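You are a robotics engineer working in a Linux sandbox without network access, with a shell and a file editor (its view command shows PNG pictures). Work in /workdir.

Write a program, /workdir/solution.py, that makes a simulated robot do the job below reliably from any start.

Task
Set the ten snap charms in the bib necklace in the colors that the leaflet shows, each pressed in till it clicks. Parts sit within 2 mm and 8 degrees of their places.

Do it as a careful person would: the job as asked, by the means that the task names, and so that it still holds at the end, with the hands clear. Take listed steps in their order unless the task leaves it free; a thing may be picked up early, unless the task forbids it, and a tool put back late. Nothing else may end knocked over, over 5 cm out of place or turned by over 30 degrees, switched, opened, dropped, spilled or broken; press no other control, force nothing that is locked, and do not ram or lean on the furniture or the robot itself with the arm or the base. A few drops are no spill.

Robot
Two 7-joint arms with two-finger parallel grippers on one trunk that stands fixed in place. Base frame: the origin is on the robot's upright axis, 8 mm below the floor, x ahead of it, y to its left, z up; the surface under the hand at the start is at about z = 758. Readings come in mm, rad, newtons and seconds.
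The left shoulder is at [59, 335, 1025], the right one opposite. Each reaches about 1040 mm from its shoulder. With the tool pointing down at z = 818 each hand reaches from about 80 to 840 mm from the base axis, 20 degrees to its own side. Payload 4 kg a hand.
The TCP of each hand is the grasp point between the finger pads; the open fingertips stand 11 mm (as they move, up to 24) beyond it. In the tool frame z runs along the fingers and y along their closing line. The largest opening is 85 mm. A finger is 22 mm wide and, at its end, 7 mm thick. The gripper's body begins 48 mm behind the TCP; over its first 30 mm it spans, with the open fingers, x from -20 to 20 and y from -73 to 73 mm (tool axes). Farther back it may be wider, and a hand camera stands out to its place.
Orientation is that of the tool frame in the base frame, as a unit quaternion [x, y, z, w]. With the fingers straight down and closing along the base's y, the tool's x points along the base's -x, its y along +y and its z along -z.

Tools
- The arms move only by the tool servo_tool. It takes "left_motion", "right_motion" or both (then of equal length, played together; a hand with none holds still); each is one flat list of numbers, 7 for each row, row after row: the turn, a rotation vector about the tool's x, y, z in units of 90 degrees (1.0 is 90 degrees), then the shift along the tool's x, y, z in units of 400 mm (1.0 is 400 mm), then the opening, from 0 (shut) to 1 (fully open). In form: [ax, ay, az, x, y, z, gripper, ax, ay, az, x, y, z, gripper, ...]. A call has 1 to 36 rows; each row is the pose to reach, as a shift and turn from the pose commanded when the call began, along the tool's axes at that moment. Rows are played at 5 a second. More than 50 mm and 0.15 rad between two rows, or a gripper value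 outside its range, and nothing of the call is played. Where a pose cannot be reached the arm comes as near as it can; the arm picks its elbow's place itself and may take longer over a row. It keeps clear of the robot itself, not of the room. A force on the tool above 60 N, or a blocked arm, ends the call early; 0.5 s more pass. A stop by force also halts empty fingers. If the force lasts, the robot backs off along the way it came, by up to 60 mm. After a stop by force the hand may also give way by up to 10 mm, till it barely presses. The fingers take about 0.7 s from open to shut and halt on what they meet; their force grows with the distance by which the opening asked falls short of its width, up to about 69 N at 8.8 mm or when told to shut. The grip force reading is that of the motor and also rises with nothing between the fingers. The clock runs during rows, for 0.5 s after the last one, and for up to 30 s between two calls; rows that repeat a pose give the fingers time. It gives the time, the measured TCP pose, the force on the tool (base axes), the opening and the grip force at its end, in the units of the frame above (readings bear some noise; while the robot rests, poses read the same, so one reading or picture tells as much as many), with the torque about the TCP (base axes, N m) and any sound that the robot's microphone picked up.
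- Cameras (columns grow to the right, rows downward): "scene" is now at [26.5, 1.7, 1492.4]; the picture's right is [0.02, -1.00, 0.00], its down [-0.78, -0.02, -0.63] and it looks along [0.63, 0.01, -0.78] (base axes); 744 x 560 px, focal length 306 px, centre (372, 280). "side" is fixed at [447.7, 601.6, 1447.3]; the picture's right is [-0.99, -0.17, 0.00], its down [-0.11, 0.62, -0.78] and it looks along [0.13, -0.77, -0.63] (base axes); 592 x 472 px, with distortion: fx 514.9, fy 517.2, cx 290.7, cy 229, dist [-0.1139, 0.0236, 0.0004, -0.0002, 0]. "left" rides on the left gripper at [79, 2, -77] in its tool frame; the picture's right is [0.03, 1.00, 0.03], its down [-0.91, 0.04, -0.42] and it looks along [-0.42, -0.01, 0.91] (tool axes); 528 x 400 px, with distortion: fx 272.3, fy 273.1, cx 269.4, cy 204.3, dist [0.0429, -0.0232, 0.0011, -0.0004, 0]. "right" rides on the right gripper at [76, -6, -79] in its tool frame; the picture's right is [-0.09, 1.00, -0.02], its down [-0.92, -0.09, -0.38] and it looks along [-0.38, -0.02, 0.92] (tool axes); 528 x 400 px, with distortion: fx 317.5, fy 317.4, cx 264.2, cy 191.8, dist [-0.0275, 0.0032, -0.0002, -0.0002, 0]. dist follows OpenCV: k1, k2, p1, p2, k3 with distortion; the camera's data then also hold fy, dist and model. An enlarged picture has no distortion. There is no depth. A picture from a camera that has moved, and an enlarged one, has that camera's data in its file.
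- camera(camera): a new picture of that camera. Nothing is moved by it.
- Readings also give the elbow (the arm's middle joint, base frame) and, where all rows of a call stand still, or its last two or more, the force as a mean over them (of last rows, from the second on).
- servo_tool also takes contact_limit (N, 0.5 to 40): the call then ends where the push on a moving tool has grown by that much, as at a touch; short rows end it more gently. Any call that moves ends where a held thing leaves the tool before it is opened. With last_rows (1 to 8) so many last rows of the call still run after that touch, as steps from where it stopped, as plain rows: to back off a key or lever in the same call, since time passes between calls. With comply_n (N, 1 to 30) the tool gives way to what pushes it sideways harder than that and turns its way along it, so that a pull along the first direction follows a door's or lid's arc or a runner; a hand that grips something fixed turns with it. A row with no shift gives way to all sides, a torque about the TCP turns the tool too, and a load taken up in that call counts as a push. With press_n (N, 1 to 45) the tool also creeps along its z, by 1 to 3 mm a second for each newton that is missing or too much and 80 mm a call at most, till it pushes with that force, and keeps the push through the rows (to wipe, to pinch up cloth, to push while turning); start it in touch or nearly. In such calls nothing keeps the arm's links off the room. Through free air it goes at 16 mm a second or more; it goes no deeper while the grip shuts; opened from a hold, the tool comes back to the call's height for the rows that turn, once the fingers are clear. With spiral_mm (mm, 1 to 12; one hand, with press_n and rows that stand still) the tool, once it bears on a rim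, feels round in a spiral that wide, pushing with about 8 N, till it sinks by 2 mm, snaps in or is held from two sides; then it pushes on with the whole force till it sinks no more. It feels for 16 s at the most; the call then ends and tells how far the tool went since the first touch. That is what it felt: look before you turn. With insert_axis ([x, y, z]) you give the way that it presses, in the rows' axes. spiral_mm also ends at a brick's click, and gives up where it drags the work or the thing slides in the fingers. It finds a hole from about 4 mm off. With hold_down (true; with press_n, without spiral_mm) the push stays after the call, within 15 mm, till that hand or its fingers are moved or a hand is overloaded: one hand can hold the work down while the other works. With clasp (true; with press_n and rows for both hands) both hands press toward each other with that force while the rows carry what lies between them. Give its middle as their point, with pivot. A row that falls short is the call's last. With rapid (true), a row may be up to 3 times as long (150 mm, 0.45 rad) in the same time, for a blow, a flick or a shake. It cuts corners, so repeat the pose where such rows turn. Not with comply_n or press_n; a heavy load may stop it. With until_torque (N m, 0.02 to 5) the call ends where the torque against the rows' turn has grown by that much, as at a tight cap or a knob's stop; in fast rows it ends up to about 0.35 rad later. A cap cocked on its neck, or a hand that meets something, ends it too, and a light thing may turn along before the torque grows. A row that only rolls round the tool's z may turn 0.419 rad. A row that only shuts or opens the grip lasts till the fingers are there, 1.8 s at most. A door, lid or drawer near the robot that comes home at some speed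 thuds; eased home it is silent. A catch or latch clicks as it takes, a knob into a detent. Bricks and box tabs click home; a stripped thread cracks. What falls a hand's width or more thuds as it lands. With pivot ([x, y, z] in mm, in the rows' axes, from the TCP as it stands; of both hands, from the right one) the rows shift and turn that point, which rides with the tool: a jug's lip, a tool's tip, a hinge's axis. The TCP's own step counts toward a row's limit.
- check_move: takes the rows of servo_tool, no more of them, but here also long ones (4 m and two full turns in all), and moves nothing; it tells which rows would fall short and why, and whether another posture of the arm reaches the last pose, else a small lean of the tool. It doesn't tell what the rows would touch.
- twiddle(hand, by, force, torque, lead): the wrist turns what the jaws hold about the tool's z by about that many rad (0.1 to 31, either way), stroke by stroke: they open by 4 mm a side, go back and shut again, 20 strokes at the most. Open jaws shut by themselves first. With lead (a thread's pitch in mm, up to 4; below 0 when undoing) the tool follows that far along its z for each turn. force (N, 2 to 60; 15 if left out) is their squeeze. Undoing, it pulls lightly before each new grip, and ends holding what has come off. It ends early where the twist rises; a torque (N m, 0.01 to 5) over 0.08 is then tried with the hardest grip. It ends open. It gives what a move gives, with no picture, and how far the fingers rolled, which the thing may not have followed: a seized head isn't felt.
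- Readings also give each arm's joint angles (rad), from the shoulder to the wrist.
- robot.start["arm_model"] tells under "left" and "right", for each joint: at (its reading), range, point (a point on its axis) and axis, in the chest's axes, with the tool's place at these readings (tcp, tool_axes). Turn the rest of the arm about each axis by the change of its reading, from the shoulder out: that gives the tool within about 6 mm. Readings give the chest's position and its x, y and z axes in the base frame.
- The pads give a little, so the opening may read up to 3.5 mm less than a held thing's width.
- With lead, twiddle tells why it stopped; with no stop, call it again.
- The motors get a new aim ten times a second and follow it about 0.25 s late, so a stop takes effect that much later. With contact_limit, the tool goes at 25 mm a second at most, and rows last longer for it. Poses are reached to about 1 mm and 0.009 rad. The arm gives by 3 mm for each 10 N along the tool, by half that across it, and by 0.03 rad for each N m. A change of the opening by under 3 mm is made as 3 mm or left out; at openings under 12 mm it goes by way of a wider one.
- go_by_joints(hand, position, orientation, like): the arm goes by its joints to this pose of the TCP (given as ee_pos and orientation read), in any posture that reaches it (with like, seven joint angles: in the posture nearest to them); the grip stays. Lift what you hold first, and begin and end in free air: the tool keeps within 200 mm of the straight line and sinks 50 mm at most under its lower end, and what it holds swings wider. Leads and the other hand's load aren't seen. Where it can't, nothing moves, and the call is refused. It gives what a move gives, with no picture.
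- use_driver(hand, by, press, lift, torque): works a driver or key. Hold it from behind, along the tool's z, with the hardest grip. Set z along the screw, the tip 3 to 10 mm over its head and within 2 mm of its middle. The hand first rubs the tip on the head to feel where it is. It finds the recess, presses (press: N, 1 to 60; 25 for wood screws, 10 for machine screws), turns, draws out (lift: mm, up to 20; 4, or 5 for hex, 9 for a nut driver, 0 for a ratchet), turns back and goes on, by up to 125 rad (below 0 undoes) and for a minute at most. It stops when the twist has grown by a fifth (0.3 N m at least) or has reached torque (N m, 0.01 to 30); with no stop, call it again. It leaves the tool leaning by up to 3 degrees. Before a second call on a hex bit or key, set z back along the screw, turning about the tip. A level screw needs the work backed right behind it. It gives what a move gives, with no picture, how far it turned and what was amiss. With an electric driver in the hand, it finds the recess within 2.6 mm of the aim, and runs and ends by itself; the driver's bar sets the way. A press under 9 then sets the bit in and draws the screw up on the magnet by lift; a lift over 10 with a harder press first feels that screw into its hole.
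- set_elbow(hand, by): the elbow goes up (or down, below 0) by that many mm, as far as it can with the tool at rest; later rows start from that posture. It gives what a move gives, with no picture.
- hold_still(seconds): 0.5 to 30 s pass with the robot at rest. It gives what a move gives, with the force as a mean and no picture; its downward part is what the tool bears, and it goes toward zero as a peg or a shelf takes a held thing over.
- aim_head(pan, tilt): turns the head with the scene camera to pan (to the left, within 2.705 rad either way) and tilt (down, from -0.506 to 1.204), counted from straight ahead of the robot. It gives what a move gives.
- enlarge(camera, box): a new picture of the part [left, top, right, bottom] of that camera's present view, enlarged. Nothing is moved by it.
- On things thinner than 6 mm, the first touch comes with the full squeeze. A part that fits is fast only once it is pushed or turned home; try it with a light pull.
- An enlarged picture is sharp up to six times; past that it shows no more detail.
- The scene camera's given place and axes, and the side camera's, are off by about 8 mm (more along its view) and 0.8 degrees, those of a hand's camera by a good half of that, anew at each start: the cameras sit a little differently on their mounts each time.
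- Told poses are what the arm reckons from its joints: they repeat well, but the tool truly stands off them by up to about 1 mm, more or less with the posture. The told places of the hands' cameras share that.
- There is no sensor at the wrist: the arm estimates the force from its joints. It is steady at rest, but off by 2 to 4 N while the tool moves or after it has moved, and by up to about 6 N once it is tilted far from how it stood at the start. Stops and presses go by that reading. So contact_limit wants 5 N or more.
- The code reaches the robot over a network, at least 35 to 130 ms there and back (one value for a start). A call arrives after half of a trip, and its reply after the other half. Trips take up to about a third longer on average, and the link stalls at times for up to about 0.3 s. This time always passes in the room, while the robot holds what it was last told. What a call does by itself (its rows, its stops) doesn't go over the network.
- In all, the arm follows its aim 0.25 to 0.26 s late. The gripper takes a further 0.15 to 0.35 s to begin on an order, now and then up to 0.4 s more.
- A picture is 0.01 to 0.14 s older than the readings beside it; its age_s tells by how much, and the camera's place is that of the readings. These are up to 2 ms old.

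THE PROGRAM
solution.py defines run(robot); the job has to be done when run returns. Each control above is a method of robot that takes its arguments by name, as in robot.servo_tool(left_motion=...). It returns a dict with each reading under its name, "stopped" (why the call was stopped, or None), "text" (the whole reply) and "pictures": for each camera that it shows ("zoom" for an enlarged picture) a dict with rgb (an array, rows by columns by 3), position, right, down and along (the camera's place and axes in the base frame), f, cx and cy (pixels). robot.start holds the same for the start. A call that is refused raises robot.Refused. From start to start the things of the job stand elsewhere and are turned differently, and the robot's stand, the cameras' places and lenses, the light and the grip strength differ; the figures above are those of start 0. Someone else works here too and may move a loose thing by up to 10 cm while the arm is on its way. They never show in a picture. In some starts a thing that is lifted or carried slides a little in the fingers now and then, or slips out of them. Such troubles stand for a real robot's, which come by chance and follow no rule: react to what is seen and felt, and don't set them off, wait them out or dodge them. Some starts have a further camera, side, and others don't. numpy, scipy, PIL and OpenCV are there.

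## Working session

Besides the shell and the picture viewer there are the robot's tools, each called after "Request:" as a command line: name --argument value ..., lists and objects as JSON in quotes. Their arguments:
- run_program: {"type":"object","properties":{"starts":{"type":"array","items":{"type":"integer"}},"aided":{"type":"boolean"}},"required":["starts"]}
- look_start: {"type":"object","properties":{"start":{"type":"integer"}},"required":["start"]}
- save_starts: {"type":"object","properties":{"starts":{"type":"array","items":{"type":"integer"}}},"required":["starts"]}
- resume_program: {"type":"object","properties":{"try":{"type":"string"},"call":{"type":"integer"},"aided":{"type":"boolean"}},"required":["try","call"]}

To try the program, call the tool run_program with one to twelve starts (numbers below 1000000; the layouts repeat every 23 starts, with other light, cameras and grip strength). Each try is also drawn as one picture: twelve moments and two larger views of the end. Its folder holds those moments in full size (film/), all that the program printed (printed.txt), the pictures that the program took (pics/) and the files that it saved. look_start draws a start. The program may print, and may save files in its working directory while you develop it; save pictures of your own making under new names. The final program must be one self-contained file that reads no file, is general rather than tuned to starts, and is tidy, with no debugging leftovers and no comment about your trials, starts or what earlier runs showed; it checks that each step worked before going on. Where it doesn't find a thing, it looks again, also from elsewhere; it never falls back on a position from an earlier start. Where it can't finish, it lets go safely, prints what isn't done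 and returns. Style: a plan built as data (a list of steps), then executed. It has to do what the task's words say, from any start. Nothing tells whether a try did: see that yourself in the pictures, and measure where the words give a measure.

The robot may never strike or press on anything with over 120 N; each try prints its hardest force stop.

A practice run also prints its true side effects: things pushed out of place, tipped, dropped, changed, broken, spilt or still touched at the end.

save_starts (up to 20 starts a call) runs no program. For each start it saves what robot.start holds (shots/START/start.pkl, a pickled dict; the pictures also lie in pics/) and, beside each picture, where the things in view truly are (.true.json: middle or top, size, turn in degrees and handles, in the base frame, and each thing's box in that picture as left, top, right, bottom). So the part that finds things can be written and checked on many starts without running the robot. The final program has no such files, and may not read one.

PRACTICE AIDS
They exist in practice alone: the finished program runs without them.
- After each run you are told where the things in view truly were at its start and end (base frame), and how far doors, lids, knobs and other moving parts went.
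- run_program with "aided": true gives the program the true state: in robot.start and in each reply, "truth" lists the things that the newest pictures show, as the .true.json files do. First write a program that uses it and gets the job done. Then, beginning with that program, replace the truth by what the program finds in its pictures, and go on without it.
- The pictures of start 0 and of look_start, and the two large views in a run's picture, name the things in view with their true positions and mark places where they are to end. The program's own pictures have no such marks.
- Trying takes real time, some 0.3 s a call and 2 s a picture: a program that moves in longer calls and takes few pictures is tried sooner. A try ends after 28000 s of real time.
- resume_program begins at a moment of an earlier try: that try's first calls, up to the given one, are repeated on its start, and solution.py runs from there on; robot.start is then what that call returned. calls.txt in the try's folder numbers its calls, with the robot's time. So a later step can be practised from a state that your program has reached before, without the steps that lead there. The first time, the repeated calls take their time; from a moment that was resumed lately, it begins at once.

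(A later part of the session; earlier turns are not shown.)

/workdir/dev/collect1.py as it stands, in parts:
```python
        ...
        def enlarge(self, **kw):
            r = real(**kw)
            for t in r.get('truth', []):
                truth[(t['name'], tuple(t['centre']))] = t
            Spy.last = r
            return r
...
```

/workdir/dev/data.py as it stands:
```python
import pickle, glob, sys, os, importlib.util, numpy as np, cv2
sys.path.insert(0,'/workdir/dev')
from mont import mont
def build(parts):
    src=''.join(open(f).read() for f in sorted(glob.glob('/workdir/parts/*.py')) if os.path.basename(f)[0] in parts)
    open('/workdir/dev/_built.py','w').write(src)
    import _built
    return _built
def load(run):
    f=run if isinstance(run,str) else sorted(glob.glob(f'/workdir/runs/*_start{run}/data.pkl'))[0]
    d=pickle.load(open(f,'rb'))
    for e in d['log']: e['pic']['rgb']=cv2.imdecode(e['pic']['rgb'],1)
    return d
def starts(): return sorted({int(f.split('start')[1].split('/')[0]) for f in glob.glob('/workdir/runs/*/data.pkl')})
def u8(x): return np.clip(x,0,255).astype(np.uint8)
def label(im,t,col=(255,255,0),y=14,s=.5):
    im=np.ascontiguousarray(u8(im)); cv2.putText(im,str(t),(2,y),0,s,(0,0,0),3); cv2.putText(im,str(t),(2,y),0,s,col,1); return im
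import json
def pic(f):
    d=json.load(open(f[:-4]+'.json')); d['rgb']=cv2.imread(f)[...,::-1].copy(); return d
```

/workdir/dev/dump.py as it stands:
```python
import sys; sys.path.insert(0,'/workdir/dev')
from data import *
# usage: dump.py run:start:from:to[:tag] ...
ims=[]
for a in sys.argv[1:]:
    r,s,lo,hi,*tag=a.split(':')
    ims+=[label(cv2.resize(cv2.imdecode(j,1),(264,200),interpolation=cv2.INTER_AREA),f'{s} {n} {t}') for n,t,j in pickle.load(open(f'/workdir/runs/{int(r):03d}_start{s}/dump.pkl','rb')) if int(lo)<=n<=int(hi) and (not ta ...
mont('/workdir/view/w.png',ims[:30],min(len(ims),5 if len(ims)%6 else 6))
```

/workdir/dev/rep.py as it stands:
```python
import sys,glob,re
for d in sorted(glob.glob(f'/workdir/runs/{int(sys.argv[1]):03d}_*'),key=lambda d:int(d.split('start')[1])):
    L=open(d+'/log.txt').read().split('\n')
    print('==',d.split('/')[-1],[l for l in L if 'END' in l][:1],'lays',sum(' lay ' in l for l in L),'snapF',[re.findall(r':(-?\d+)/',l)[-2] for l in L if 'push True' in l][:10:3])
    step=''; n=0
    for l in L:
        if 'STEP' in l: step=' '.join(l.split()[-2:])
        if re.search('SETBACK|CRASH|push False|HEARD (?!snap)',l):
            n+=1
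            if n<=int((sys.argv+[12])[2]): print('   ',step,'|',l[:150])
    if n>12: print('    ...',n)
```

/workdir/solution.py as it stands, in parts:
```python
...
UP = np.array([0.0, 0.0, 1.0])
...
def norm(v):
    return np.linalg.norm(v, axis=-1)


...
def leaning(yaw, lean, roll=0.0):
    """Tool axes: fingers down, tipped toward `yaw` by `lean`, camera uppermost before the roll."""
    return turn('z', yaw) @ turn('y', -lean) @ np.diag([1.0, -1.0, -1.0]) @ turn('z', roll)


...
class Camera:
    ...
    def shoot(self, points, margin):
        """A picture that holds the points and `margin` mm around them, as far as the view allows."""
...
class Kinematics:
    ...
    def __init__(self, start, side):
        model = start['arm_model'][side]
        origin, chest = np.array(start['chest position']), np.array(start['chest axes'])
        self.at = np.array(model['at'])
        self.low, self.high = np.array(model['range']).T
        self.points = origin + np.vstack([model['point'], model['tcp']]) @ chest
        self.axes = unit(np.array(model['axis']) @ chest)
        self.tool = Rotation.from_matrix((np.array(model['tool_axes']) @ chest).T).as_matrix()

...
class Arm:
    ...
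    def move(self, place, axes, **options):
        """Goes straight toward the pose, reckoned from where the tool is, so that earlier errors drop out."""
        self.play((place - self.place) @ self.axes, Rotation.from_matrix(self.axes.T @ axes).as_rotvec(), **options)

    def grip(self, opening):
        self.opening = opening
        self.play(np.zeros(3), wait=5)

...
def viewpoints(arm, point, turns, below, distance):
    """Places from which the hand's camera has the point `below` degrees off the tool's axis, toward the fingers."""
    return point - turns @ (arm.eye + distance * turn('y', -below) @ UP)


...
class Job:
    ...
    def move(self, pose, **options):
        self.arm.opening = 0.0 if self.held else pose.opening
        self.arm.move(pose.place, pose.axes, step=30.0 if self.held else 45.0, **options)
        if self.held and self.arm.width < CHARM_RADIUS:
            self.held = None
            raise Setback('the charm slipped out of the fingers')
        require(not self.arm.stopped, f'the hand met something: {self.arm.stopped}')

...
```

Request:
run_program --starts '[0,2,3,9,13,17,18,22]' --aided true

```text
start 0: the program ran to its end; ended at 601 s after 390 calls; force stops 0; side effects: none; picture: runs/020_start0/film.png
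truly, at the start (base frame, mm): necklace board middle [593.0, -128.0, 770.0], turned 61.0 degrees; snap charm middle [607.0, 83.0, 780.0], turned -94.0 degrees; snap charm middle [684.0, 163.0, 765.0], turned -30.0 degrees; snap charm middle [670.0, 204.0, 765.0], turned 166.0 degrees; snap charm middle [755.0, 75.0, 765.0], turned -29.0 degrees; snap charm middle [667.0, 63.0, 778.0], turned 138.0 degrees; snap charm middle [569.0, 86.0, 780.0], turned -94.0 degrees; snap charm middle [697.0, 93.0, 778.0], turned -9.0 degrees; snap charm middle [727.0, 168.0, 765.0], turned -172.0 degrees; snap charm middle [727.0, 37.0, 765.0], turned 38.0 degrees; snap charm middle [644.0, 97.0, 778.0], turned 14.0 degrees; leaflet middle [832.0, -280.0, 953.0], turned -100.0 degrees; charm holder middle [646.0, 100.0, 767.0], turned -94.0 degrees; label printer print button middle [868.0, -89.0, 846.0], slid to -0.0 (shut 0.0, open 2.0); label printer power button middle [878.0, -22.0, 846.0], slid to -0.0 (shut 0.0, open 2.0)
truly, at the end (base frame, mm): necklace board middle [592.0, -128.0, 770.0], turned 62.0 degrees; snap charm middle [603.0, -80.0, 786.0], turned -107.0 degrees; snap charm middle [588.0, -107.0, 786.0], turned -20.0 degrees; snap charm middle [573.0, -135.0, 786.0], turned 151.0 degrees; snap charm middle [558.0, -163.0, 786.0], turned -45.0 degrees; snap charm middle [589.0, -162.0, 786.0], turned 99.0 degrees; snap charm middle [604.0, -134.0, 786.0], turned -139.0 degrees; snap charm middle [619.0, -107.0, 786.0], turned -56.0 degrees; snap charm middle [621.0, -161.0, 786.0], turned 176.0 degrees; snap charm middle [636.0, -133.0, 786.0], turned 101.0 degrees; snap charm middle [652.0, -160.0, 786.0], turned 35.0 degrees; bracelet sleeve middle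 [561.0, -632.0, 764.0], turned -98.0 degrees; order slip middle [671.0, 454.0, 758.0], turned -98.0 degrees; sold stamp middle [520.0, -737.0, 794.0], turned -98.0 degrees
truly, parts that move: label printer print button slides from 0 (shut) to 2 (open) mm: -0 at the start, -0 to -0 on the way, -0 at the end; label printer power button slides from 0 (shut) to 2 (open) mm: -0 at the start, -0 to -0 on the way, -0 at the end; seal embosser handle turns from 0 (shut) to 18 (open) degrees: -0 at the start, -0 to -0 on the way, -0 at the end; label printer lid turns from 0 (shut) to 100 (open) degrees: -0 at the start, -0 to -0 on the way, -0 at the end
All ten charms have clicked into their sockets.

start 2: the program ran to its end; ended at 787 s after 481 calls; force stops 0; side effects: none; picture: runs/020_start2/film.png
truly, at the start (base frame, mm): necklace board middle [620.0, -130.0, 753.0], turned 157.0 degrees; snap charm middle [589.0, 188.0, 748.0], turned 16.0 degrees; snap charm middle [662.0, 129.0, 762.0], turned -79.0 degrees; snap charm middle [637.0, 160.0, 761.0], turned -162.0 degrees; snap charm middle [582.0, 230.0, 748.0], turned 146.0 degrees; snap charm middle [539.0, 123.0, 761.0], turned 157.0 degrees; snap charm middle [545.0, 88.0, 761.0], turned -86.0 degrees; snap charm middle [588.0, 76.0, 748.0], turned 114.0 degrees; snap charm middle [652.0, 209.0, 748.0], turned 113.0 degrees; snap charm middle [778.0, 189.0, 748.0], turned -34.0 degrees; snap charm middle [685.0, 131.0, 761.0], turned -101.0 degrees; order slip middle [511.0, 476.0, 741.0], turned -79.0 degrees; hang tag middle [638.0, 480.0, 741.0], turned -74.0 degrees; eyelet press lever middle [764.0, 607.0, 996.0], turned to -0.0 degrees (shut 0.0, open 50.0);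 flower brooch middle [485.0, 583.0, 745.0], turned -169.0 degrees; gift box lid middle [614.0, 603.0, 768.0], turned -166.0 degrees
truly, at the end (base frame, mm): necklace board middle [620.0, -129.0, 753.0], turned 157.0 degrees; snap charm middle [570.0, -123.0, 770.0], turned -85.0 degrees; snap charm middle [600.0, -135.0, 770.0], turned -116.0 degrees; snap charm middle [629.0, -148.0, 770.0], turned 130.0 degrees; snap charm middle [659.0, -160.0, 770.0], turned 115.0 degrees; snap charm middle [655.0, -128.0, 770.0], turned 83.0 degrees; snap charm middle [625.0, -116.0, 770.0], turned -121.0 degrees; snap charm middle [596.0, -103.0, 770.0], turned 167.0 degrees; snap charm middle [651.0, -96.0, 770.0], turned 82.0 degrees; snap charm middle [621.0, -84.0, 770.0], turned 141.0 degrees; snap charm middle [647.0, -64.0, 770.0], turned -89.0 degrees; order slip middle [511.0, 476.0, 741.0], turned -79.0 degrees; flower brooch middle [485.0, 583.0, 745.0], turned -169.0 degrees; bead bracelet middle [486.0, 685.0, 747.0]; gift box lid middle [614.0, 603.0, 768.0], turned -166.0 degrees; hang tag middle [638.0, 480.0, 741.0], turned -74.0 degrees
truly, parts that move: eyelet press lever turns from 0 (shut) to 50 (open) degrees: -0 at the start, -0 to -0 on the way, -0 at the end; label printer print button slides from 0 (shut) to 2 (open) mm: -0 at the start, -0 to -0 on the way, -0 at the end; label printer power button slides from 0 (shut) to 2 (open) mm: -0 at the start, -0 to -0 on the way, -0 at the end; seal embosser handle turns from 0 (shut) to 18 (open) degrees: -0 at the start, -0 to -0 on the way, -0 at the end; code scanner power button slides from 0 (shut) to 2 (open) mm: -0 at the start, -0 to -0 on the way, -0 at the end; label printer lid turns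 from 0 (shut) to 100 (open) degrees: -0 at the start, -0 to -0 on the way, -0 at the end
All ten charms have clicked into their sockets.

start 3: the program ran to its end; ended at 648 s after 443 calls; force stops 0; side effects: none; picture: runs/020_start3/film.png
truly, at the start (base frame, mm): necklace board middle [540.0, -36.0, 761.0], turned -120.0 degrees; snap charm middle [526.0, 155.0, 768.0], turned -92.0 degrees; snap charm middle [621.0, 255.0, 755.0], turned -95.0 degrees; snap charm middle [543.0, 266.0, 755.0], turned -91.0 degrees; snap charm middle [478.0, 211.0, 768.0], turned -19.0 degrees; snap charm middle [603.0, 152.0, 768.0], turned -92.0 degrees; snap charm middle [488.0, 156.0, 768.0], turned -92.0 degrees; snap charm middle [604.0, 192.0, 768.0], turned -92.0 degrees; snap charm middle [581.0, 270.0, 755.0], turned -39.0 degrees; snap charm middle [704.0, 182.0, 756.0], turned 61.0 degrees; snap charm middle [565.0, 153.0, 768.0], turned -92.0 degrees; leaflet middle [817.0, -160.0, 941.0], turned -87.0 degrees; label printer print button middle [812.0, 35.0, 834.0], slid to -0.0 (shut 0.0, open 2.0); order slip middle [514.0, 530.0, 747.0], turned -87.0 degrees; charm holder middle [565.0, 173.0, 756.0], turned -92.0 degrees; label printer power button middle [809.0, 103.0, 834.0], slid to -0.0 (shut 0.0, open 2.0)
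truly, at the end (base frame, mm): necklace board middle [541.0, -36.0, 761.0], turned -121.0 degrees; snap charm middle [581.0, 3.0, 779.0], turned -85.0 degrees; snap charm middle [563.0, -28.0, 779.0], turned -124.0 degrees; snap charm middle [544.0, -59.0, 779.0], turned -82.0 degrees; snap charm middle [526.0, -90.0, 779.0], turned -68.0 degrees; snap charm middle [545.0, 3.0, 779.0], turned -82.0 degrees; snap charm middle [526.0, -28.0, 779.0], turned -77.0 degrees; snap charm middle [508.0, -59.0, 779.0], turned -107.0 degrees; snap charm middle [509.0, 4.0, 779.0], turned -18.0 degrees; snap charm middle [490.0, -27.0, 779.0], turned 169.0 degrees; snap charm middle [473.0, 4.0, 779.0], turned -76.0 degrees; order slip middle [514.0, 530.0, 747.0], turned -87.0 degrees; flower brooch middle [504.0, 639.0, 751.0], turned -177.0 degrees; bracelet sleeve middle [617.0, -557.0, 753.0], turned -87.0 degrees; hang tag middle [640.0, 516.0, 747.0], turned -82.0 degrees; charm holder middle [565.0, 173.0, 756.0], turned -92.0 degrees
truly, parts that move: label printer print button slides from 0 (shut) to 2 (open) mm: -0 at the start, -0 to -0 on the way, -0 at the end; label printer power button slides from 0 (shut) to 2 (open) mm: -0 at the start, -0 to -0 on the way, -0 at the end; label printer lid turns from 0 (shut) to 100 (open) degrees: -0 at the start, -0 to -0 on the way, -0 at the end; seal embosser handle turns from 0 (shut) to 18 (open) degrees: -0 at the start, -0 to -0 on the way, -0 at the end; code scanner power button slides from 0 (shut) to 2 (open) mm: -0 at the start, -0 to -0 on the way, -0 at the end
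All ten charms have clicked into their sockets.

start 9: the program ran to its end; ended at 834 s after 531 calls; force stops 0; side effects: none; picture: runs/020_start9/film.png
truly, at the start (base frame, mm): necklace board middle [617.0, -178.0, 760.0], turned -112.0 degrees; snap charm middle [602.0, 142.0, 755.0], turned 66.0 degrees; snap charm middle [698.0, 63.0, 767.0], turned -95.0 degrees; snap charm middle [575.0, 76.0, 767.0], turned 126.0 degrees; snap charm middle [692.0, 190.0, 755.0], turned -176.0 degrees; snap charm middle [604.0, 61.0, 768.0], turned -85.0 degrees; snap charm middle [623.0, 99.0, 767.0], turned 169.0 degrees; snap charm middle [568.0, 235.0, 756.0], turned -153.0 degrees; snap charm middle [681.0, 154.0, 755.0], turned 47.0 degrees; snap charm middle [743.0, 140.0, 756.0], turned 122.0 degrees; snap charm middle [643.0, 64.0, 768.0], turned -85.0 degrees; order slip middle [573.0, 430.0, 747.0], turned -85.0 degrees; charm holder middle [641.0, 85.0, 756.0], turned -85.0 degrees; leaflet middle [899.0, -248.0, 941.0], turned -85.0 degrees; hang tag middle [699.0, 420.0, 747.0], turned -80.0 degrees; flower brooch middle [559.0, 539.0, 751.0], turned -175.0 degrees
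truly, at the end (base frame, mm): necklace board middle [617.0, -178.0, 760.0], turned -112.0 degrees; snap charm middle [610.0, -231.0, 778.0], turned 41.0 degrees; snap charm middle [636.0, -167.0, 778.0], turned -128.0 degrees; snap charm middle [623.0, -199.0, 778.0], turned 75.0 degrees; snap charm middle [649.0, -135.0, 778.0], turned 128.0 degrees; snap charm middle [615.0, -140.0, 778.0], turned -142.0 degrees; snap charm middle [602.0, -172.0, 778.0], turned 113.0 degrees; snap charm middle [589.0, -203.0, 778.0], turned -106.0 degrees; snap charm middle [581.0, -144.0, 778.0], turned -2.0 degrees; snap charm middle [568.0, -176.0, 778.0], turned 180.0 degrees; snap charm middle [547.0, -149.0, 778.0], turned -56.0 degrees; order slip middle [573.0, 430.0, 747.0], turned -85.0 degrees; flower brooch middle [559.0, 539.0, 751.0], turned -175.0 degrees; bead bracelet middle [571.0, 641.0, 753.0]
truly, parts that move: label printer print button slides from 0 (shut) to 2 (open) mm: -0 at the start, -0 to -0 on the way, -0 at the end; label printer power button slides from 0 (shut) to 2 (open) mm: -0 at the start, -0 to -0 on the way, -0 at the end; seal embosser handle turns from 0 (shut) to 18 (open) degrees: -0 at the start, -0 to -0 on the way, -0 at the end; code scanner power button slides from 0 (shut) to 2 (open) mm: -0 at the start, -0 to -0 on the way, -0 at the end; label printer lid turns from 0 (shut) to 100 (open) degrees: -0 at the start, -0 to -0 on the way, -0 at the end
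All ten charms have clicked into their sockets.

start 13: the program ran to its end; ended at 770 s after 512 calls; force stops 1, the hardest at 60 N; side effects: none; picture: runs/020_start13/film.png
truly, at the start (base frame, mm): necklace board middle [549.0, -241.0, 771.0], turned -95.0 degrees; snap charm middle [578.0, -6.0, 778.0], turned 86.0 degrees; snap charm middle [745.0, -43.0, 766.0], turned -154.0 degrees; snap charm middle [595.0, 43.0, 766.0], turned 64.0 degrees; snap charm middle [772.0, -103.0, 766.0], turned -93.0 degrees; snap charm middle [554.0, -62.0, 780.0], turned -93.0 degrees; snap charm middle [593.0, -64.0, 780.0], turned -93.0 degrees; snap charm middle [515.0, -3.0, 778.0], turned 175.0 degrees; snap charm middle [619.0, -7.0, 778.0], turned 27.0 degrees; snap charm middle [682.0, 59.0, 766.0], turned -61.0 degrees; snap charm middle [632.0, -100.0, 766.0], turned -122.0 degrees; leaflet middle [802.0, -424.0, 952.0], turned -94.0 degrees; label printer print button middle [819.0, -230.0, 845.0], slid to -0.0 (shut 0.0, open 2.0); charm holder middle [594.0, -44.0, 767.0], turned -93.0 degrees; label printer power button middle [824.0, -162.0, 845.0], slid to -0.0 (shut 0.0, open 2.0); tape roll middle [864.0, -375.0, 1240.0], turned -95.0 degrees
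truly, at the end (base frame, mm): necklace board middle [549.0, -241.0, 771.0], turned -95.0 degrees; snap charm middle [568.0, -191.0, 789.0], turned 54.0 degrees; snap charm middle [561.0, -259.0, 789.0], turned 102.0 degrees; snap charm middle [565.0, -225.0, 789.0], turned 39.0 degrees; snap charm middle [558.0, -294.0, 789.0], turned 4.0 degrees; snap charm middle [530.0, -274.0, 789.0], turned -72.0 degrees; snap charm middle [533.0, -240.0, 789.0], turned -86.0 degrees; snap charm middle [536.0, -205.0, 789.0], turned -147.0 degrees; snap charm middle [505.0, -220.0, 789.0], turned 7.0 degrees; snap charm middle [502.0, -254.0, 789.0], turned -85.0 degrees; snap charm middle [474.0, -234.0, 789.0], turned -73.0 degrees; flower brooch middle [584.0, 406.0, 762.0], turned 176.0 degrees; order slip middle [581.0, 296.0, 758.0], turned -94.0 degrees; bead bracelet middle [611.0, 505.0, 764.0]
truly, parts that move: label printer print button slides from 0 (shut) to 2 (open) mm: -0 at the start, -0 to -0 on the way, -0 at the end; label printer power button slides from 0 (shut) to 2 (open) mm: -0 at the start, -0 to -0 on the way, -0 at the end; label printer lid turns from 0 (shut) to 100 (open) degrees: -0 at the start, -0 to -0 on the way, -0 at the end; seal embosser handle turns from 0 (shut) to 18 (open) degrees: -0 at the start, -0 to -0 on the way, -0 at the end; code scanner power button slides from 0 (shut) to 2 (open) mm: -0 at the start, -0 to -0 on the way, -0 at the end
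All ten charms have clicked into their sockets.

start 17: the program ran to its end; ended at 1300 s after 821 calls; force stops 0; side effects: none; picture: runs/020_start17/film.png
truly, at the start (base frame, mm): necklace board middle [626.0, -167.0, 755.0], turned -94.0 degrees; snap charm middle [714.0, 150.0, 749.0], turned 94.0 degrees; snap charm middle [862.0, 23.0, 749.0], turned -166.0 degrees; snap charm middle [608.0, 99.0, 762.0], turned -100.0 degrees; snap charm middle [660.0, 141.0, 749.0], turned -115.0 degrees; snap charm middle [676.0, 103.0, 761.0], turned 62.0 degrees; snap charm middle [601.0, 57.0, 762.0], turned -100.0 degrees; snap charm middle [778.0, 5.0, 749.0], turned 177.0 degrees; snap charm middle [710.0, 39.0, 762.0], turned -100.0 degrees; snap charm middle [752.0, 110.0, 749.0], turned -8.0 degrees; snap charm middle [674.0, 45.0, 762.0], turned -100.0 degrees; charm holder middle [678.0, 66.0, 749.0], turned -100.0 degrees; order slip middle [714.0, 427.0, 741.0], turned -100.0 degrees; leaflet middle [862.0, -311.0, 936.0], turned -100.0 degrees
truly, at the end (base frame, mm): necklace board middle [626.0, -167.0, 755.0], turned -94.0 degrees; snap charm middle [644.0, -116.0, 772.0], turned 83.0 degrees; snap charm middle [640.0, -186.0, 772.0], turned -66.0 degrees; snap charm middle [642.0, -151.0, 772.0], turned -156.0 degrees; snap charm middle [637.0, -221.0, 772.0], turned -125.0 degrees; snap charm middle [608.0, -201.0, 772.0], turned 72.0 degrees; snap charm middle [610.0, -166.0, 772.0], turned -108.0 degrees; snap charm middle [613.0, -131.0, 772.0], turned 161.0 degrees; snap charm middle [581.0, -146.0, 772.0], turned -113.0 degrees; snap charm middle [579.0, -181.0, 772.0], turned -13.0 degrees; snap charm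 middle [550.0, -162.0, 772.0], turned -115.0 degrees; bracelet sleeve middle [582.0, -656.0, 747.0], turned -100.0 degrees
truly, parts that move: label printer print button slides from 0 (shut) to 2 (open) mm: -0 at the start, -0 to -0 on the way, -0 at the end; label printer power button slides from 0 (shut) to 2 (open) mm: -0 at the start, -0 to -0 on the way, -0 at the end; seal embosser handle turns from 0 (shut) to 18 (open) degrees: -0 at the start, -0 to -0 on the way, -0 at the end; label printer lid turns from 0 (shut) to 100 (open) degrees: -0 at the start, -0 to -0 on the way, -0 at the end; code scanner power button slides from 0 (shut) to 2 (open) mm: -0 at the start, -0 to -0 on the way, -0 at the end; impulse sealer jaw turns from 0 (shut) to 24 (open) degrees: -0 at the start, -0 to -0 on the way, -0 at the end
All ten charms have clicked into their sockets.

start 18: the program ran to its end; ended at 1419 s after 956 calls; force stops 0; side effects: none; picture: runs/020_start18/film.png
truly, at the start (base frame, mm): necklace board middle [601.0, 72.0, 757.0], turned -81.0 degrees; snap charm middle [545.0, 212.0, 763.0], turned -73.0 degrees; snap charm middle [586.0, 351.0, 751.0], turned 163.0 degrees; snap charm middle [595.0, 323.0, 752.0], turned 8.0 degrees; snap charm middle [496.0, 245.0, 763.0], turned -73.0 degrees; snap charm middle [630.0, 186.0, 751.0], turned 87.0 degrees; snap charm middle [510.0, 202.0, 763.0], turned -73.0 degrees; snap charm middle [657.0, 366.0, 751.0], turned -74.0 degrees; snap charm middle [515.0, 319.0, 751.0], turned 22.0 degrees; snap charm middle [701.0, 298.0, 751.0], turned -155.0 degrees; snap charm middle [581.0, 223.0, 763.0], turned -73.0 degrees; order slip middle [503.0, 596.0, 743.0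], turned -81.0 degrees; charm holder middle [574.0, 245.0, 751.0], turned -73.0 degrees; flower brooch middle [480.0, 703.0, 748.0], turned -171.0 degrees; hang tag middle [629.0, 596.0, 743.0], turned -76.0 degrees; eyelet press lever middle [759.0, 719.0, 998.0], turned to -0.0 degrees (shut 0.0, open 50.0)
truly, at the end (base frame, mm): necklace board middle [601.0, 72.0, 757.0], turned -81.0 degrees; snap charm middle [623.0, 22.0, 775.0], turned -43.0 degrees; snap charm middle [612.0, 91.0, 775.0], turned -138.0 degrees; snap charm middle [618.0, 56.0, 775.0], turned 174.0 degrees; snap charm middle [607.0, 126.0, 775.0], turned 2.0 degrees; snap charm middle [630.0, 186.0, 751.0], turned 87.0 degrees; snap charm middle [585.0, 69.0, 775.0], turned -81.0 degrees; snap charm middle [580.0, 104.0, 775.0], turned -101.0 degrees; snap charm middle [558.0, 47.0, 775.0], turned -52.0 degrees; snap charm middle [552.0, 82.0, 775.0], turned -145.0 degrees; snap charm middle [525.0, 60.0, 775.0], turned -121.0 degrees; order slip middle [503.0, 596.0, 743.0], turned -81.0 degrees; charm holder middle [574.0, 245.0, 751.0], turned -73.0 degrees; flower brooch middle [480.0, 703.0, 748.0], turned -171.0 degrees
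truly, parts that move: eyelet press lever turns from 0 (shut) to 50 (open) degrees: -0 at the start, -0 to -0 on the way, -0 at the end; label printer print button slides from 0 (shut) to 2 (open) mm: -0 at the start, -0 to -0 on the way, -0 at the end; label printer power button slides from 0 (shut) to 2 (open) mm: -0 at the start, -0 to -0 on the way, -0 at the end; impulse sealer jaw turns from 0 (shut) to 24 (open) degrees: -0 at the start, -0 to -0 on the way, -0 at the end; label printer lid turns from 0 (shut) to 100 (open) degrees: -0 at the start, -0 to -0 on the way, -0 at the end; seal embosser handle turns from 0 (shut) to 18 (open) degrees: -0 at the start, -0 to -0 on the way, -0 at the end; code scanner power button slides from 0 (shut) to 2 (open) mm: -0 at the start, -0 to -0 on the way, -0 at the end; sealer timer dial turns from 0 (shut) to 225 (open) degrees: 0 at the start, 0 to 0 on the way, 0 at the end
Not done: set the charm in socket 7 (no charm is where one was seen)

start 22: the program ran to its end; ended at 2569 s after 1582 calls; force stops 0; side effects: none; picture: runs/020_start22/film.png
truly, at the start (base frame, mm): necklace board middle [651.0, -158.0, 754.0], turned 24.0 degrees; snap charm middle [614.0, 170.0, 749.0], turned -70.0 degrees; snap charm middle [773.0, 46.0, 749.0], turned -84.0 degrees; snap charm middle [685.0, 152.0, 749.0], turned -136.0 degrees; snap charm middle [644.0, 134.0, 749.0], turned -93.0 degrees; snap charm middle [613.0, 24.0, 760.0], turned 54.0 degrees; snap charm middle [625.0, 104.0, 760.0], turned -176.0 degrees; snap charm middle [801.0, 139.0, 748.0], turned -65.0 degrees; snap charm middle [598.0, 53.0, 760.0], turned 160.0 degrees; snap charm middle [715.0, 17.0, 750.0], turned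 -179.0 degrees; snap charm middle [666.0, 25.0, 760.0], turned 89.0 degrees; order slip middle [569.0, 411.0, 742.0], turned -81.0 degrees; charm holder middle [663.0, 67.0, 750.0], turned -82.0 degrees; hang tag middle [696.0, 410.0, 742.0], turned -76.0 degrees; flower brooch middle [547.0, 519.0, 746.0], turned -171.0 degrees
truly, at the end (base frame, mm): necklace board middle [652.0, -158.0, 754.0], turned 24.0 degrees; snap charm middle [603.0, -166.0, 770.0], turned -86.0 degrees; snap charm middle [632.0, -152.0, 770.0], turned -98.0 degrees; snap charm middle [661.0, -139.0, 770.0], turned -132.0 degrees; snap charm middle [691.0, -125.0, 770.0], turned -133.0 degrees; snap charm middle [629.0, -184.0, 770.0], turned 87.0 degrees; snap charm middle [658.0, -171.0, 770.0], turned 146.0 degrees; snap charm middle [687.0, -158.0, 770.0], turned -162.0 degrees; snap charm middle [655.0, -203.0, 770.0], turned 62.0 degrees; snap charm middle [602.0, -361.0, 749.0], turned -3.0 degrees; snap charm middle [600.0, -441.0, 749.0], turned -145.0 degrees; flower brooch middle [547.0, 519.0, 746.0], turned -171.0 degrees; order slip middle [569.0, 411.0, 742.0], turned -81.0 degrees; bead bracelet middle [552.0, 621.0, 747.0]; gift box lid middle [677.0, 534.0, 768.0], turned -168.0 degrees
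truly, parts that move: label printer power button slides from 0 (shut) to 2 (open) mm: -0 at the start, -0 to -0 on the way, -0 at the end; label printer print button slides from 0 (shut) to 2 (open) mm: -0 at the start, -0 to -0 on the way, -0 at the end; seal embosser handle turns from 0 (shut) to 18 (open) degrees: -0 at the start, -0 to -0 on the way, -0 at the end; code scanner power button slides from 0 (shut) to 2 (open) mm: -0 at the start, -0 to -0 on the way, -0 at the end; label printer lid turns from 0 (shut) to 100 (open) degrees: -0 at the start, -0 to -0 on the way, -0 at the end; impulse sealer jaw turns from 0 (shut) to 24 (open) degrees: -0 at the start, -0 to -0 on the way, -0 at the end
Not done: set the charm in socket 9 (no charm is where one was seen); set the charm in socket 10 (the charm would not come upright)
```

```bash
cd /workdir; python dev/rep.py 20 9 | cut -c1-130; grep -B7 -A2 "STOP" runs/020_start13/log.txt | cut -c1-170 | head -30
```

```text
== 020_start0 [' 390   600 END empty [] cpu 62 pics 110'] lays 0 snapF ['16', '16', '18', '14']
== 020_start2 [' 481   786 END empty [] cpu 73 pics 126'] lays 2 snapF ['17', '18', '16', '17']
    9 pink |  399   657 SETBACK the charm is no longer where it was
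== 020_start3 [' 443   647 END empty [] cpu 53 pics 114'] lays 1 snapF ['16', '17', '16', '15']
== 020_start9 [' 531   832 END empty [] cpu 78 pics 144'] lays 4 snapF ['16', '16', '20', '15']
    9 pink |  427   661 SETBACK no charm is where one was seen
== 020_start13 [' 512   769 END empty [] cpu 65 pics 130'] lays 2 snapF ['17', '16', '17', '18']
    3 blue |  148   214 SETBACK the fingers missed the charm
    4 pink |  262   404 SETBACK the fingers missed the charm
== 020_start17 [' 821  1299 END empty [] cpu 127 pics 277'] lays 2 snapF ['15', '19', '17', '15']
    3 teal |  143   208 SETBACK the hand met something: stopped in row 2 (right hand): the force on the tool changed by as much as
    3 teal |  180   272 SETBACK no charm is where one was seen
    3 teal |  218   330 SETBACK no charm is where one was seen
    3 teal |  252   380 SETBACK no charm is where one was seen
    3 teal |  292   441 SETBACK no charm is where one was seen
    3 teal |  329   498 SETBACK no charm is where one was seen
    3 teal |  372   566 SETBACK no charm is where one was seen
    3 teal |  414   636 SETBACK no charm is where one was seen
    3 teal |  446   683 SETBACK no charm is where one was seen
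== 020_start18 [' 956  1418 END empty [6] cpu 145 pics 327'] lays 3 snapF ['18', '15', '17']
    1 teal |   96   133 SETBACK the hand met something: stopped in row 2 (right hand): the force on the tool changed by as much as
    7 blue |  385   576 SETBACK no charm is where one was seen
    7 blue |  417   620 SETBACK no charm is where one was seen
    7 blue |  461   688 SETBACK no charm is where one was seen
    7 blue |  503   753 SETBACK no charm is where one was seen
    7 blue |  541   805 SETBACK no charm is where one was seen
    7 blue |  588   868 SETBACK no charm is where one was seen
    7 blue |  631   928 SETBACK no charm is where one was seen
    7 blue |  678   988 SETBACK no charm is where one was seen
== 020_start22 ['1582  2568 END empty [8, 9] cpu 343 pics 458'] lays 28 snapF ['18', '18', '18']
    9 pink |  377   566 SETBACK no charm is where one was seen
    9 pink |  460   699 SETBACK no charm is where one was seen
    9 pink |  491   754 SETBACK no charm is where one was seen
    9 pink |  509   774 SETBACK no charm is where one was seen
    9 pink |  526   800 SETBACK no charm is where one was seen
    9 pink |  546   830 SETBACK no charm is where one was seen
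    9 pink |  564   865 SETBACK no charm is where one was seen
    9 pink |  593   920 SETBACK no charm is where one was seen
    9 pink |  613   954 SETBACK no charm is where one was seen
    ... 20
 129   185 choose blue [746.5 -43.3 767.9] tilt 0 az 0 tr 0.68
 129   185 views ['0.5', '0.4', '0.4']
 137   200 fit left 2 blue [745.4 -42.9 767.8] tilt 30 az -25 tr 0.97 err [-0.4  0.5  0.2] T31
 139   201 fit left 3 blue [745.3 -42.8 767.9] tilt 30 az -24 tr 0.97 err [-0.5  0.6  0.3] T31
 139   201 grasp left True cost 5.2 lean 22 yaw -13 side -7 open 28 [-8.  0. 22.] clear [ 4.7 14.7]
 144   209 refind [-0.6 -0.8  0. ] 0.98 err [-1.1 -0.2  0.3] T31
 147   213   lower 0 [-0.  -0.3  0.5]
 148   214   STOP stopped in row 3 (left hand): the force on the tool passed its limit at 60 N (the readings are from after the 
 148   214 SETBACK the fingers missed the charm
 154   228   joints left
--
 244   374   lower 0 [0.3 0.6 0.2]
 246   377 views ['1.5', '0.5', '0.3']
 252   388 fit left 2 pink [577.7  71.4 768.1] tilt 27 az 59 tr 0.80 err [0.3 0.7 0.5] T31
 254   390 fit left 3 pink [577.7  71.2 768.6] tilt 28 az 59 tr 0.92 err [0.3 0.5 1. ] T31
 254   390 grasp left True cost 1.0 lean 12 yaw 46 side 7 open 28 [-8. -0. 22.] clear [ 5.8 44.9]
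 257   397 refind [-0.1 -0.5  0.2] 0.94 err [ 0.2 -0.1  1.2] T31
 261   402   lower 0 [-0.7 -0.  -0.1]
 262   404   STOP stopped in row 2 (left hand): the held thing left the tool; the commanded pose is now the measured one
 262   404 SETBACK the fingers missed the charm
 268   414   joints left
```

```bash
cd /workdir; f(){ awk -v a=$2 -v b=$3 '$1>=a && $1<=b' runs/020_start$1/log.txt | grep -E "choose|fit .* 3 |grasp|held| lay |SETB|STOP" | cut -c1-150 | sed 's/  */ /g'; }; f 13 150 244; echo; f 22 370 470; echo; grep -E "held| lay |grasp" runs/020_start22/log.txt | tail -4 | cut -c1-150; cat runs/020_*/log.txt | grep grasp | grep -v "side -\?0 " | cut -c12-110 | head -20; python dev/dump.py 20:18:370:390 20:22:370:377 20:22:445:460 20:17:128:143 20:2:385:399:pre 20:9:415:427 20:13:255:258
```

```text
 157 228 choose blue [754.3 -4.2 767.9] tilt 0 az 0 tr 0.95
 165 242 grasp left True cost 2.4 lean 46 yaw -6 side 0 open 28 [-8. -0. 22.] clear [ 7.3 10.6]
 175 257 held True [-8.3 0. 22.2] lam 46 w -0.4
 196 286 choose pink [ 774.2 -102.6 764.1] tilt 180 az -180 tr 0.40
 204 303 fit right 3 pink [ 773.4 -102.8 763.5] tilt 180 az -180 tr 0.89 err [ 1.4 0.2 -0.7] T180
 204 303 grasp right False cost 13.0 lean 54 yaw -2 side 0 open 28 [-8. -0. 22.] clear [2. 4.6]
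 214 319 held False [-9.7 -0. 20.7] lam -126 w -0.4
 214 319 lay cost 6.6 lean -20 yaw -12 side 0 open 25 [ 435.9 -413.3 787. ] tilt 106
 235 356 fit left 3 pink [ 424.6 -409.4 764.6] tilt 128 az 160 tr 0.59 err [ 0.9 0.1 -1.3] T90
 235 356 grasp left False cost 10.4 lean 38 yaw -22 side 2 open 28 [-8. 0. 22.] clear [ 2.6 41. ]
 241 367 held False [-8.3 0. 22.5] lam -91 w -0.6
 241 367 lay cost 5.3 lean 0 yaw -28 side 0 open 25 [577.4 66.1 791. ] tilt 91

 377 566 fit left 3 red [698.7 -2.8 774.4] tilt 44 az 97 tr 0.48 err [-16.2 -21.1 23.1] T90
 377 566 SETBACK no charm is where one was seen
 390 575 choose pink [713.4 14.2 751. ] tilt 0 az 0 tr 0.59
 400 598 fit left 3 pink [716.2 14.7 749.9] tilt 88 az -90 tr 0.89 err [ 1.2 -0.5 -0.2] T90
 413 624 fit right 3 pink [714.8 16.5 750.8] tilt 89 az -85 tr 0.88 err [-0.3 1.4 0.8] T90
 413 624 grasp right False cost 8.2 lean 46 yaw 95 side 0 open 26 [-6. -0. 21.2] clear [3.5 4.2]
 424 638 held False [-5.8 0. 21.5] lam -43 w -0.8
 424 638 lay cost 1.5 lean -10 yaw -2 side 0 open 24 [ 609.4 -350.3 772.4] tilt 33
 440 666 fit right 3 pink [ 599.4 -349.2 750.9] tilt 139 az -1 tr 0.70 err [-1.8 0.9 4.3] T31
 440 666 grasp right False cost 9.7 lean 0 yaw -7 side -5 open 26 [-4. -0. 22.] clear [ 5.5 42.9]
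 446 675 held False [-3.7 -0. 22.4] lam 140 w -0.2
 446 675 lay cost 8.0 lean 40 yaw -92 side 0 open 24 [ 600.3 -338.4 771.9] tilt 100
 460 699 fit right 3 pink [ 606.1 -334.5 745.2] tilt 159 az -34 tr 0.49 err [ 2.6 0.8 -2.1] T180
 460 699 SETBACK no charm is where one was seen
 465 705 choose pink [ 601.8 -333.8 747.4] tilt 180 az -180 tr 0.33

1544  2508 lay cost 6.9 lean 0 yaw -101 side 0 open 24 [ 601.5 -432.1  773.5] tilt 90
1561  2540 grasp right False cost 6.4 lean -12 yaw 14 side 0 open 26 [ 4.  -0.  22.8] clear [ 4.6 41. ]
1569  2550 held False [ 3.8  0.  23.2] lam 73 w -0.2
1569  2550 lay cost 3.3 lean 40 yaw -86 side 0 open 24 [ 598.8 -422.2  769.9] tilt 33
grasp left True cost 5.2 lean 22 yaw -13 side -7 open 28 [-8.  0. 22.] clear [ 4.7 14.7]
grasp left False cost 10.4 lean 38 yaw -22 side 2 open 28 [-8.  0. 22.] clear [ 2.6 41. ]
grasp left True cost 1.0 lean 12 yaw 46 side 7 open 28 [-8. -0. 22.] clear [ 5.8 44.9]
grasp left False cost 8.2 lean 54 yaw -2 side 1 open 28 [-8.   0.  19.5] clear [ 5.1 95.8]
grasp left True cost 2.3 lean 46 yaw -4 side 5 open 28 [-8.  -0.  21.1] clear [ 4.3 41.9]
grasp left False cost 5.9 lean -12 yaw 99 side 1 open 28 [ 2.  -0.  22.7] clear [7.  9.4]
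grasp left False cost 6.8 lean -0 yaw 99 side 1 open 28 [ 4.   0.  22.7] clear [ 9. 73.]
grasp right True cost 2.0 lean 46 yaw 106 side -3 open 26 [-8. -0. 22.] clear [ 3.2 11.8]
grasp left False cost 6.7 lean 22 yaw -24 side -1 open 26 [-6. -0. 22.] clear [ 6.5 47. ]
grasp left True cost 1.4 lean 46 yaw 15 side -6 open 26 [-8.  0. 22.] clear [ 5.1 17.1]
grasp left True cost 6.5 lean 22 yaw 21 side 10 open 26 [-8.  -0.  22.8] clear [ 2.6 10.6]
grasp right False cost 9.7 lean 0 yaw -7 side -5 open 26 [-4. -0. 22.] clear [ 5.5 42.9]
grasp right False cost 9.3 lean -35 yaw -122 side 1 open 26 [ 8.  0. 22.] clear [ 3.6 44. ]
grasp right False cost 9.6 lean 0 yaw 8 side 2 open 26 [-6.  -0.  21.2] clear [ 6.1 36.9]
grasp right False cost 9.9 lean -12 yaw 26 side 5 open 26 [ 8.  -0.  21.2] clear [ 5.1 42.2]
grasp right False cost 10.0 lean -24 yaw 57 side 8 open 26 [ 8.  0. 22.] clear [ 4.6 48.6]
grasp right False cost 10.4 lean -12 yaw 36 side -5 open 26 [ 8.  -0.  21.2] clear [ 4.4 86.5]
grasp right False cost 10.0 lean 12 yaw 7 side 2 open 26 [-6.  -0.  21.2] clear [ 4.5 50.8]
grasp right False cost 6.4 lean -24 yaw 52 side 1 open 26 [ 6.  0. 22.] clear [ 3.1 41.2]
grasp right False cost 9.8 lean 0 yaw 9 side 2 open 26 [-6.   0.  21.2] clear [ 5.3 22.1]
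```

View /workdir/view/w.png

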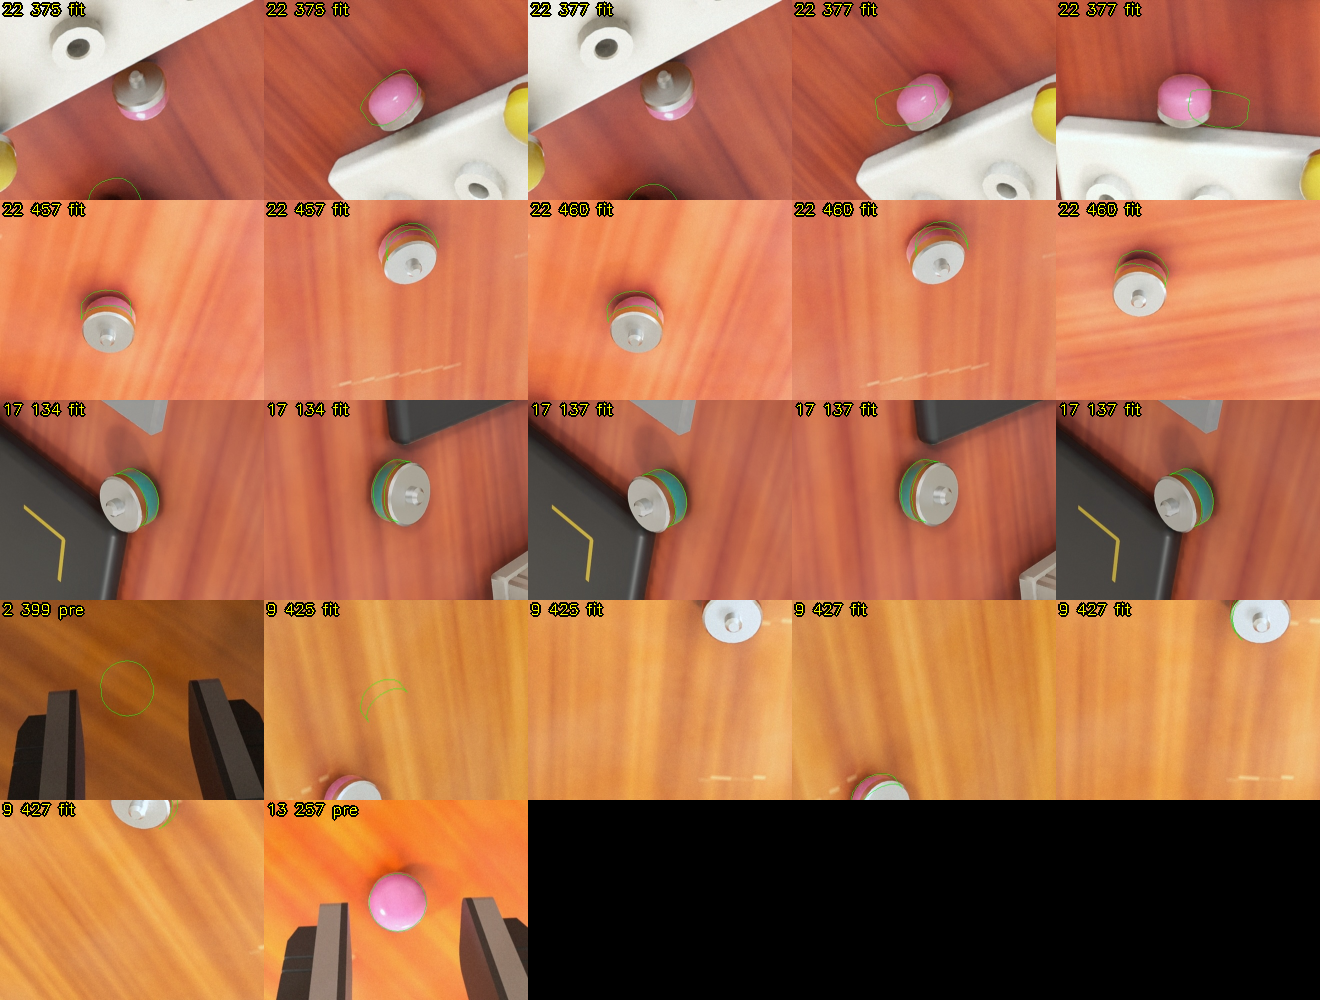

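```bash
cd /workdir; f(){ awk -v a=$2 -v b=$3 '$1>=a && $1<=b' runs/020_start$1/log.txt | grep -E "fit .* 3 |held| lay |STOP" | cut -c1-120 | sed 's/  */ /g'; }; f 22 1480 1582; f 9 395 427; f 2 365 399
cat > dev/exp6.py <<'E'


def run(robot):
    np.set_printoptions(precision=1, suppress=True, linewidth=200)
    st = dict(robot.start); st['pictures'] = {k: robot.camera(camera=k)['pictures'][k] for k in ('left', 'right')}
    st.setdefault('arm_model', MODEL)
    class R:
        start = st; Refused = robot.Refused
        def __getattr__(self, n): return getattr(robot, n)
    a, b = Arm(R(), 'left'), Arm(R(), 'right')
    c = a.place + a.axes @ [-8, 0, 22]
    A = leaning(100, 62)
    b.move(viewpoints(b, c, A, 5, 260) + 80 * UP, A); b.move(viewpoints(b, c, A, 5, 260), A)
    def show(tag):
        b.camera.shoot(c, 25); a.camera.shoot(c, 25)
        r = robot.enlarge(camera='left', box=[150, 150, 380, 399])
        print(tag, a.width, a.place, a.force, str(a.stopped)[:70], [(t['centre'], t['tilt'], t['yaw']) for t in r['truth'] if t['name'] == 'snap charm' and norm(t['centre'] - c) < 30])
    show('start')
    for w in (25, 22, 19, 16, 0):
        a.grip(w); show(w)
E
python - <<'E'
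import pickle,glob
m=pickle.load(open('shots/13/start.pkl','rb'))['arm_model']
open('dev/model.py','w').write('\nMODEL = '+repr(m)+'\n')
E
cat parts/[a-e]*.py dev/model.py dev/exp6.py > solution.py; sed -n '259,263p' runs/020_start13/calls.txt
```

```text
1490 2414 fit right 3 yellow [ 597.4 -436.5 750.9] tilt 142 az 10 tr 0.65 err [-1.7 0.3 4.4] T31
1497 2426 held False [ 8.4 -0. 21.6] lam 142 w 0.2
1497 2426 lay cost 10.0 lean 35 yaw -101 side 0 open 25 [ 603.7 -421.1 770.4] tilt 107
1513 2456 fit right 3 yellow [ 602.9 -450.5 750.3] tilt 136 az 13 tr 0.61 err [-0.4 1.2 2.6] T0
1520 2467 held False [-4.1 -0. 21.8] lam 137 w 0.2
1520 2467 lay cost 7.9 lean 45 yaw -101 side 0 open 25 [ 602.4 -427.7 770. ] tilt 92
1537 2498 fit right 3 yellow [ 602. -442. 749.7] tilt 114 az 8 tr 0.64 err [-0.7 1.7 2.5] T31
1544 2508 held False [ 8.1 -0. 21.9] lam 90 w -0.2
1544 2508 lay cost 6.9 lean 0 yaw -101 side 0 open 24 [ 601.5 -432.1 773.5] tilt 90
1561 2540 fit right 3 yellow [ 602.2 -438.1 748.9] tilt 85 az 14 tr 0.72 err [-0.6 0.5 0.8] T31
1569 2550 held False [ 3.8 0. 23.2] lam 73 w -0.2
1569 2550 lay cost 3.3 lean 40 yaw -86 side 0 open 24 [ 598.8 -422.2 769.9] tilt 33
 406 625 fit left 3 pink [599.4 219.5 756.1] tilt 90 az 80 tr 0.85 err [0.1 0.6 0.1] T90
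 415 641 held False [ 3.5 -0. 22. ] lam 90 w -0.7
 415 641 lay cost 5.2 lean 50 yaw 63 side 0 open 25 [591.3 203. 773.3] tilt 40
 427 661 fit left 3 pink [582. 190.4 753.9] tilt 153 az 89 tr 0.46 err [-1. 1.5 0.5] T180
 378 618 fit left 3 pink [572.4 247.1 750.2] tilt 88 az 156 tr 0.94 err [1.1 0.4 0.2] T90
 386 632 held False [-6. 0. 22.4] lam -66 w -0.3
 386 632 lay cost 3.0 lean -30 yaw -84 side 0 open 24 [571.6 233.7 768.9] tilt 36
259 400.0 s servo_tool
260 400.9 s servo_tool
261 401.9 s servo_tool
262 403.6 s servo_tool
263 404.5 s servo_tool
```

Request:
resume_program --try "020_start13" --call 261 --aided true

```text
start 13: the program ran to its end; ended at 418 s after 27 calls; force stops 1, the hardest at 60 N; side effects: bib charm is still touched; picture: runs/021_start13/film.png
truly, at the start (base frame, mm): necklace board middle [549.0, -241.0, 771.0], turned -95.0 degrees; snap charm middle [578.0, -6.0, 778.0], turned 86.0 degrees; snap charm middle [745.0, -43.0, 766.0], turned -154.0 degrees; snap charm middle [595.0, 43.0, 766.0], turned 64.0 degrees; snap charm middle [772.0, -103.0, 766.0], turned -93.0 degrees; snap charm middle [554.0, -62.0, 780.0], turned -93.0 degrees; snap charm middle [593.0, -64.0, 780.0], turned -93.0 degrees; snap charm middle [515.0, -3.0, 778.0], turned 175.0 degrees; snap charm middle [619.0, -7.0, 778.0], turned 27.0 degrees; snap charm middle [682.0, 59.0, 766.0], turned -61.0 degrees; snap charm middle [632.0, -100.0, 766.0], turned -122.0 degrees; leaflet middle [802.0, -424.0, 952.0], turned -94.0 degrees; label printer print button middle [819.0, -230.0, 845.0], slid to -0.0 (shut 0.0, open 2.0); charm holder middle [594.0, -44.0, 767.0], turned -93.0 degrees; label printer power button middle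 [824.0, -162.0, 845.0], slid to -0.0 (shut 0.0, open 2.0); tape roll middle [864.0, -375.0, 1240.0], turned -95.0 degrees
truly, at the end (base frame, mm): necklace board middle [549.0, -241.0, 771.0], turned -95.0 degrees; snap charm middle [568.0, -190.0, 789.0], turned 53.0 degrees; snap charm middle [561.0, -259.0, 789.0], turned 102.0 degrees; snap charm middle [564.0, -225.0, 789.0], turned 39.0 degrees; snap charm middle [583.0, 70.0, 765.0], turned -85.0 degrees; snap charm middle [554.0, -62.0, 780.0], turned -93.0 degrees; snap charm middle [593.0, -64.0, 780.0], turned -93.0 degrees; snap charm middle [515.0, -3.0, 778.0], turned 175.0 degrees; snap charm middle [619.0, -7.0, 778.0], turned 27.0 degrees; snap charm middle [682.0, 59.0, 766.0], turned -61.0 degrees; snap charm middle [632.0, -100.0, 766.0], turned -122.0 degrees; charm holder middle [594.0, -44.0, 767.0], turned -93.0 degrees; label printer power button middle [824.0, -163.0, 845.0], slid to -0.0 (shut 0.0, open 2.0); order slip middle [581.0, 296.0, 758.0], turned -94.0 degrees; hang tag middle [705.0, 267.0, 758.0], turned -89.0 degrees; label printer print button middle [820.0, -230.0, 845.0], slid to -0.0 (shut 0.0, open 2.0)
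truly, parts that move: label printer print button slides from 0 (shut) to 2 (open) mm: -0 at the start, -0 to -0 on the way, -0 at the end; label printer power button slides from 0 (shut) to 2 (open) mm: -0 at the start, -0 to -0 on the way, -0 at the end; label printer lid turns from 0 (shut) to 100 (open) degrees: -0 at the start, -0 to -0 on the way, -0 at the end; seal embosser handle turns from 0 (shut) to 18 (open) degrees: -0 at the start, -0 to -0 on the way, -0 at the end; code scanner power button slides from 0 (shut) to 2 (open) mm: -0 at the start, -0 to -0 on the way, -0 at the end
start 27.6 [577.3  75.  791.7] [1.6 0.6 1.6] None [([577.0, 70.0, 766.0], 31, -76.0)]
25 24.4 [577.4  75.1 791.6] [0.9 0.6 1. ] None [([577.0, 70.0, 766.0], 31, -76.0)]
22 21.6 [577.4  75.1 791.6] [0.9 0.6 1. ] None [([577.0, 70.0, 766.0], 31, -76.0)]
19 18.3 [577.4  75.1 791.7] [0.9 0.6 1.1] None [([577.0, 71.0, 766.0], 30, -76.0)]
16 16.0 [577.3  74.4 793.5] [0.7 0.3 2.6] stopped in row 2 (left hand): the held thing left the tool; the comman [([578.0, 71.0, 766.0], 30, -80.0)]
0 0.0 [577.9  72.8 798.2] [ 0.6 -0.9  7. ] None [([583.0, 70.0, 765.0], 29, -85.0)]
```

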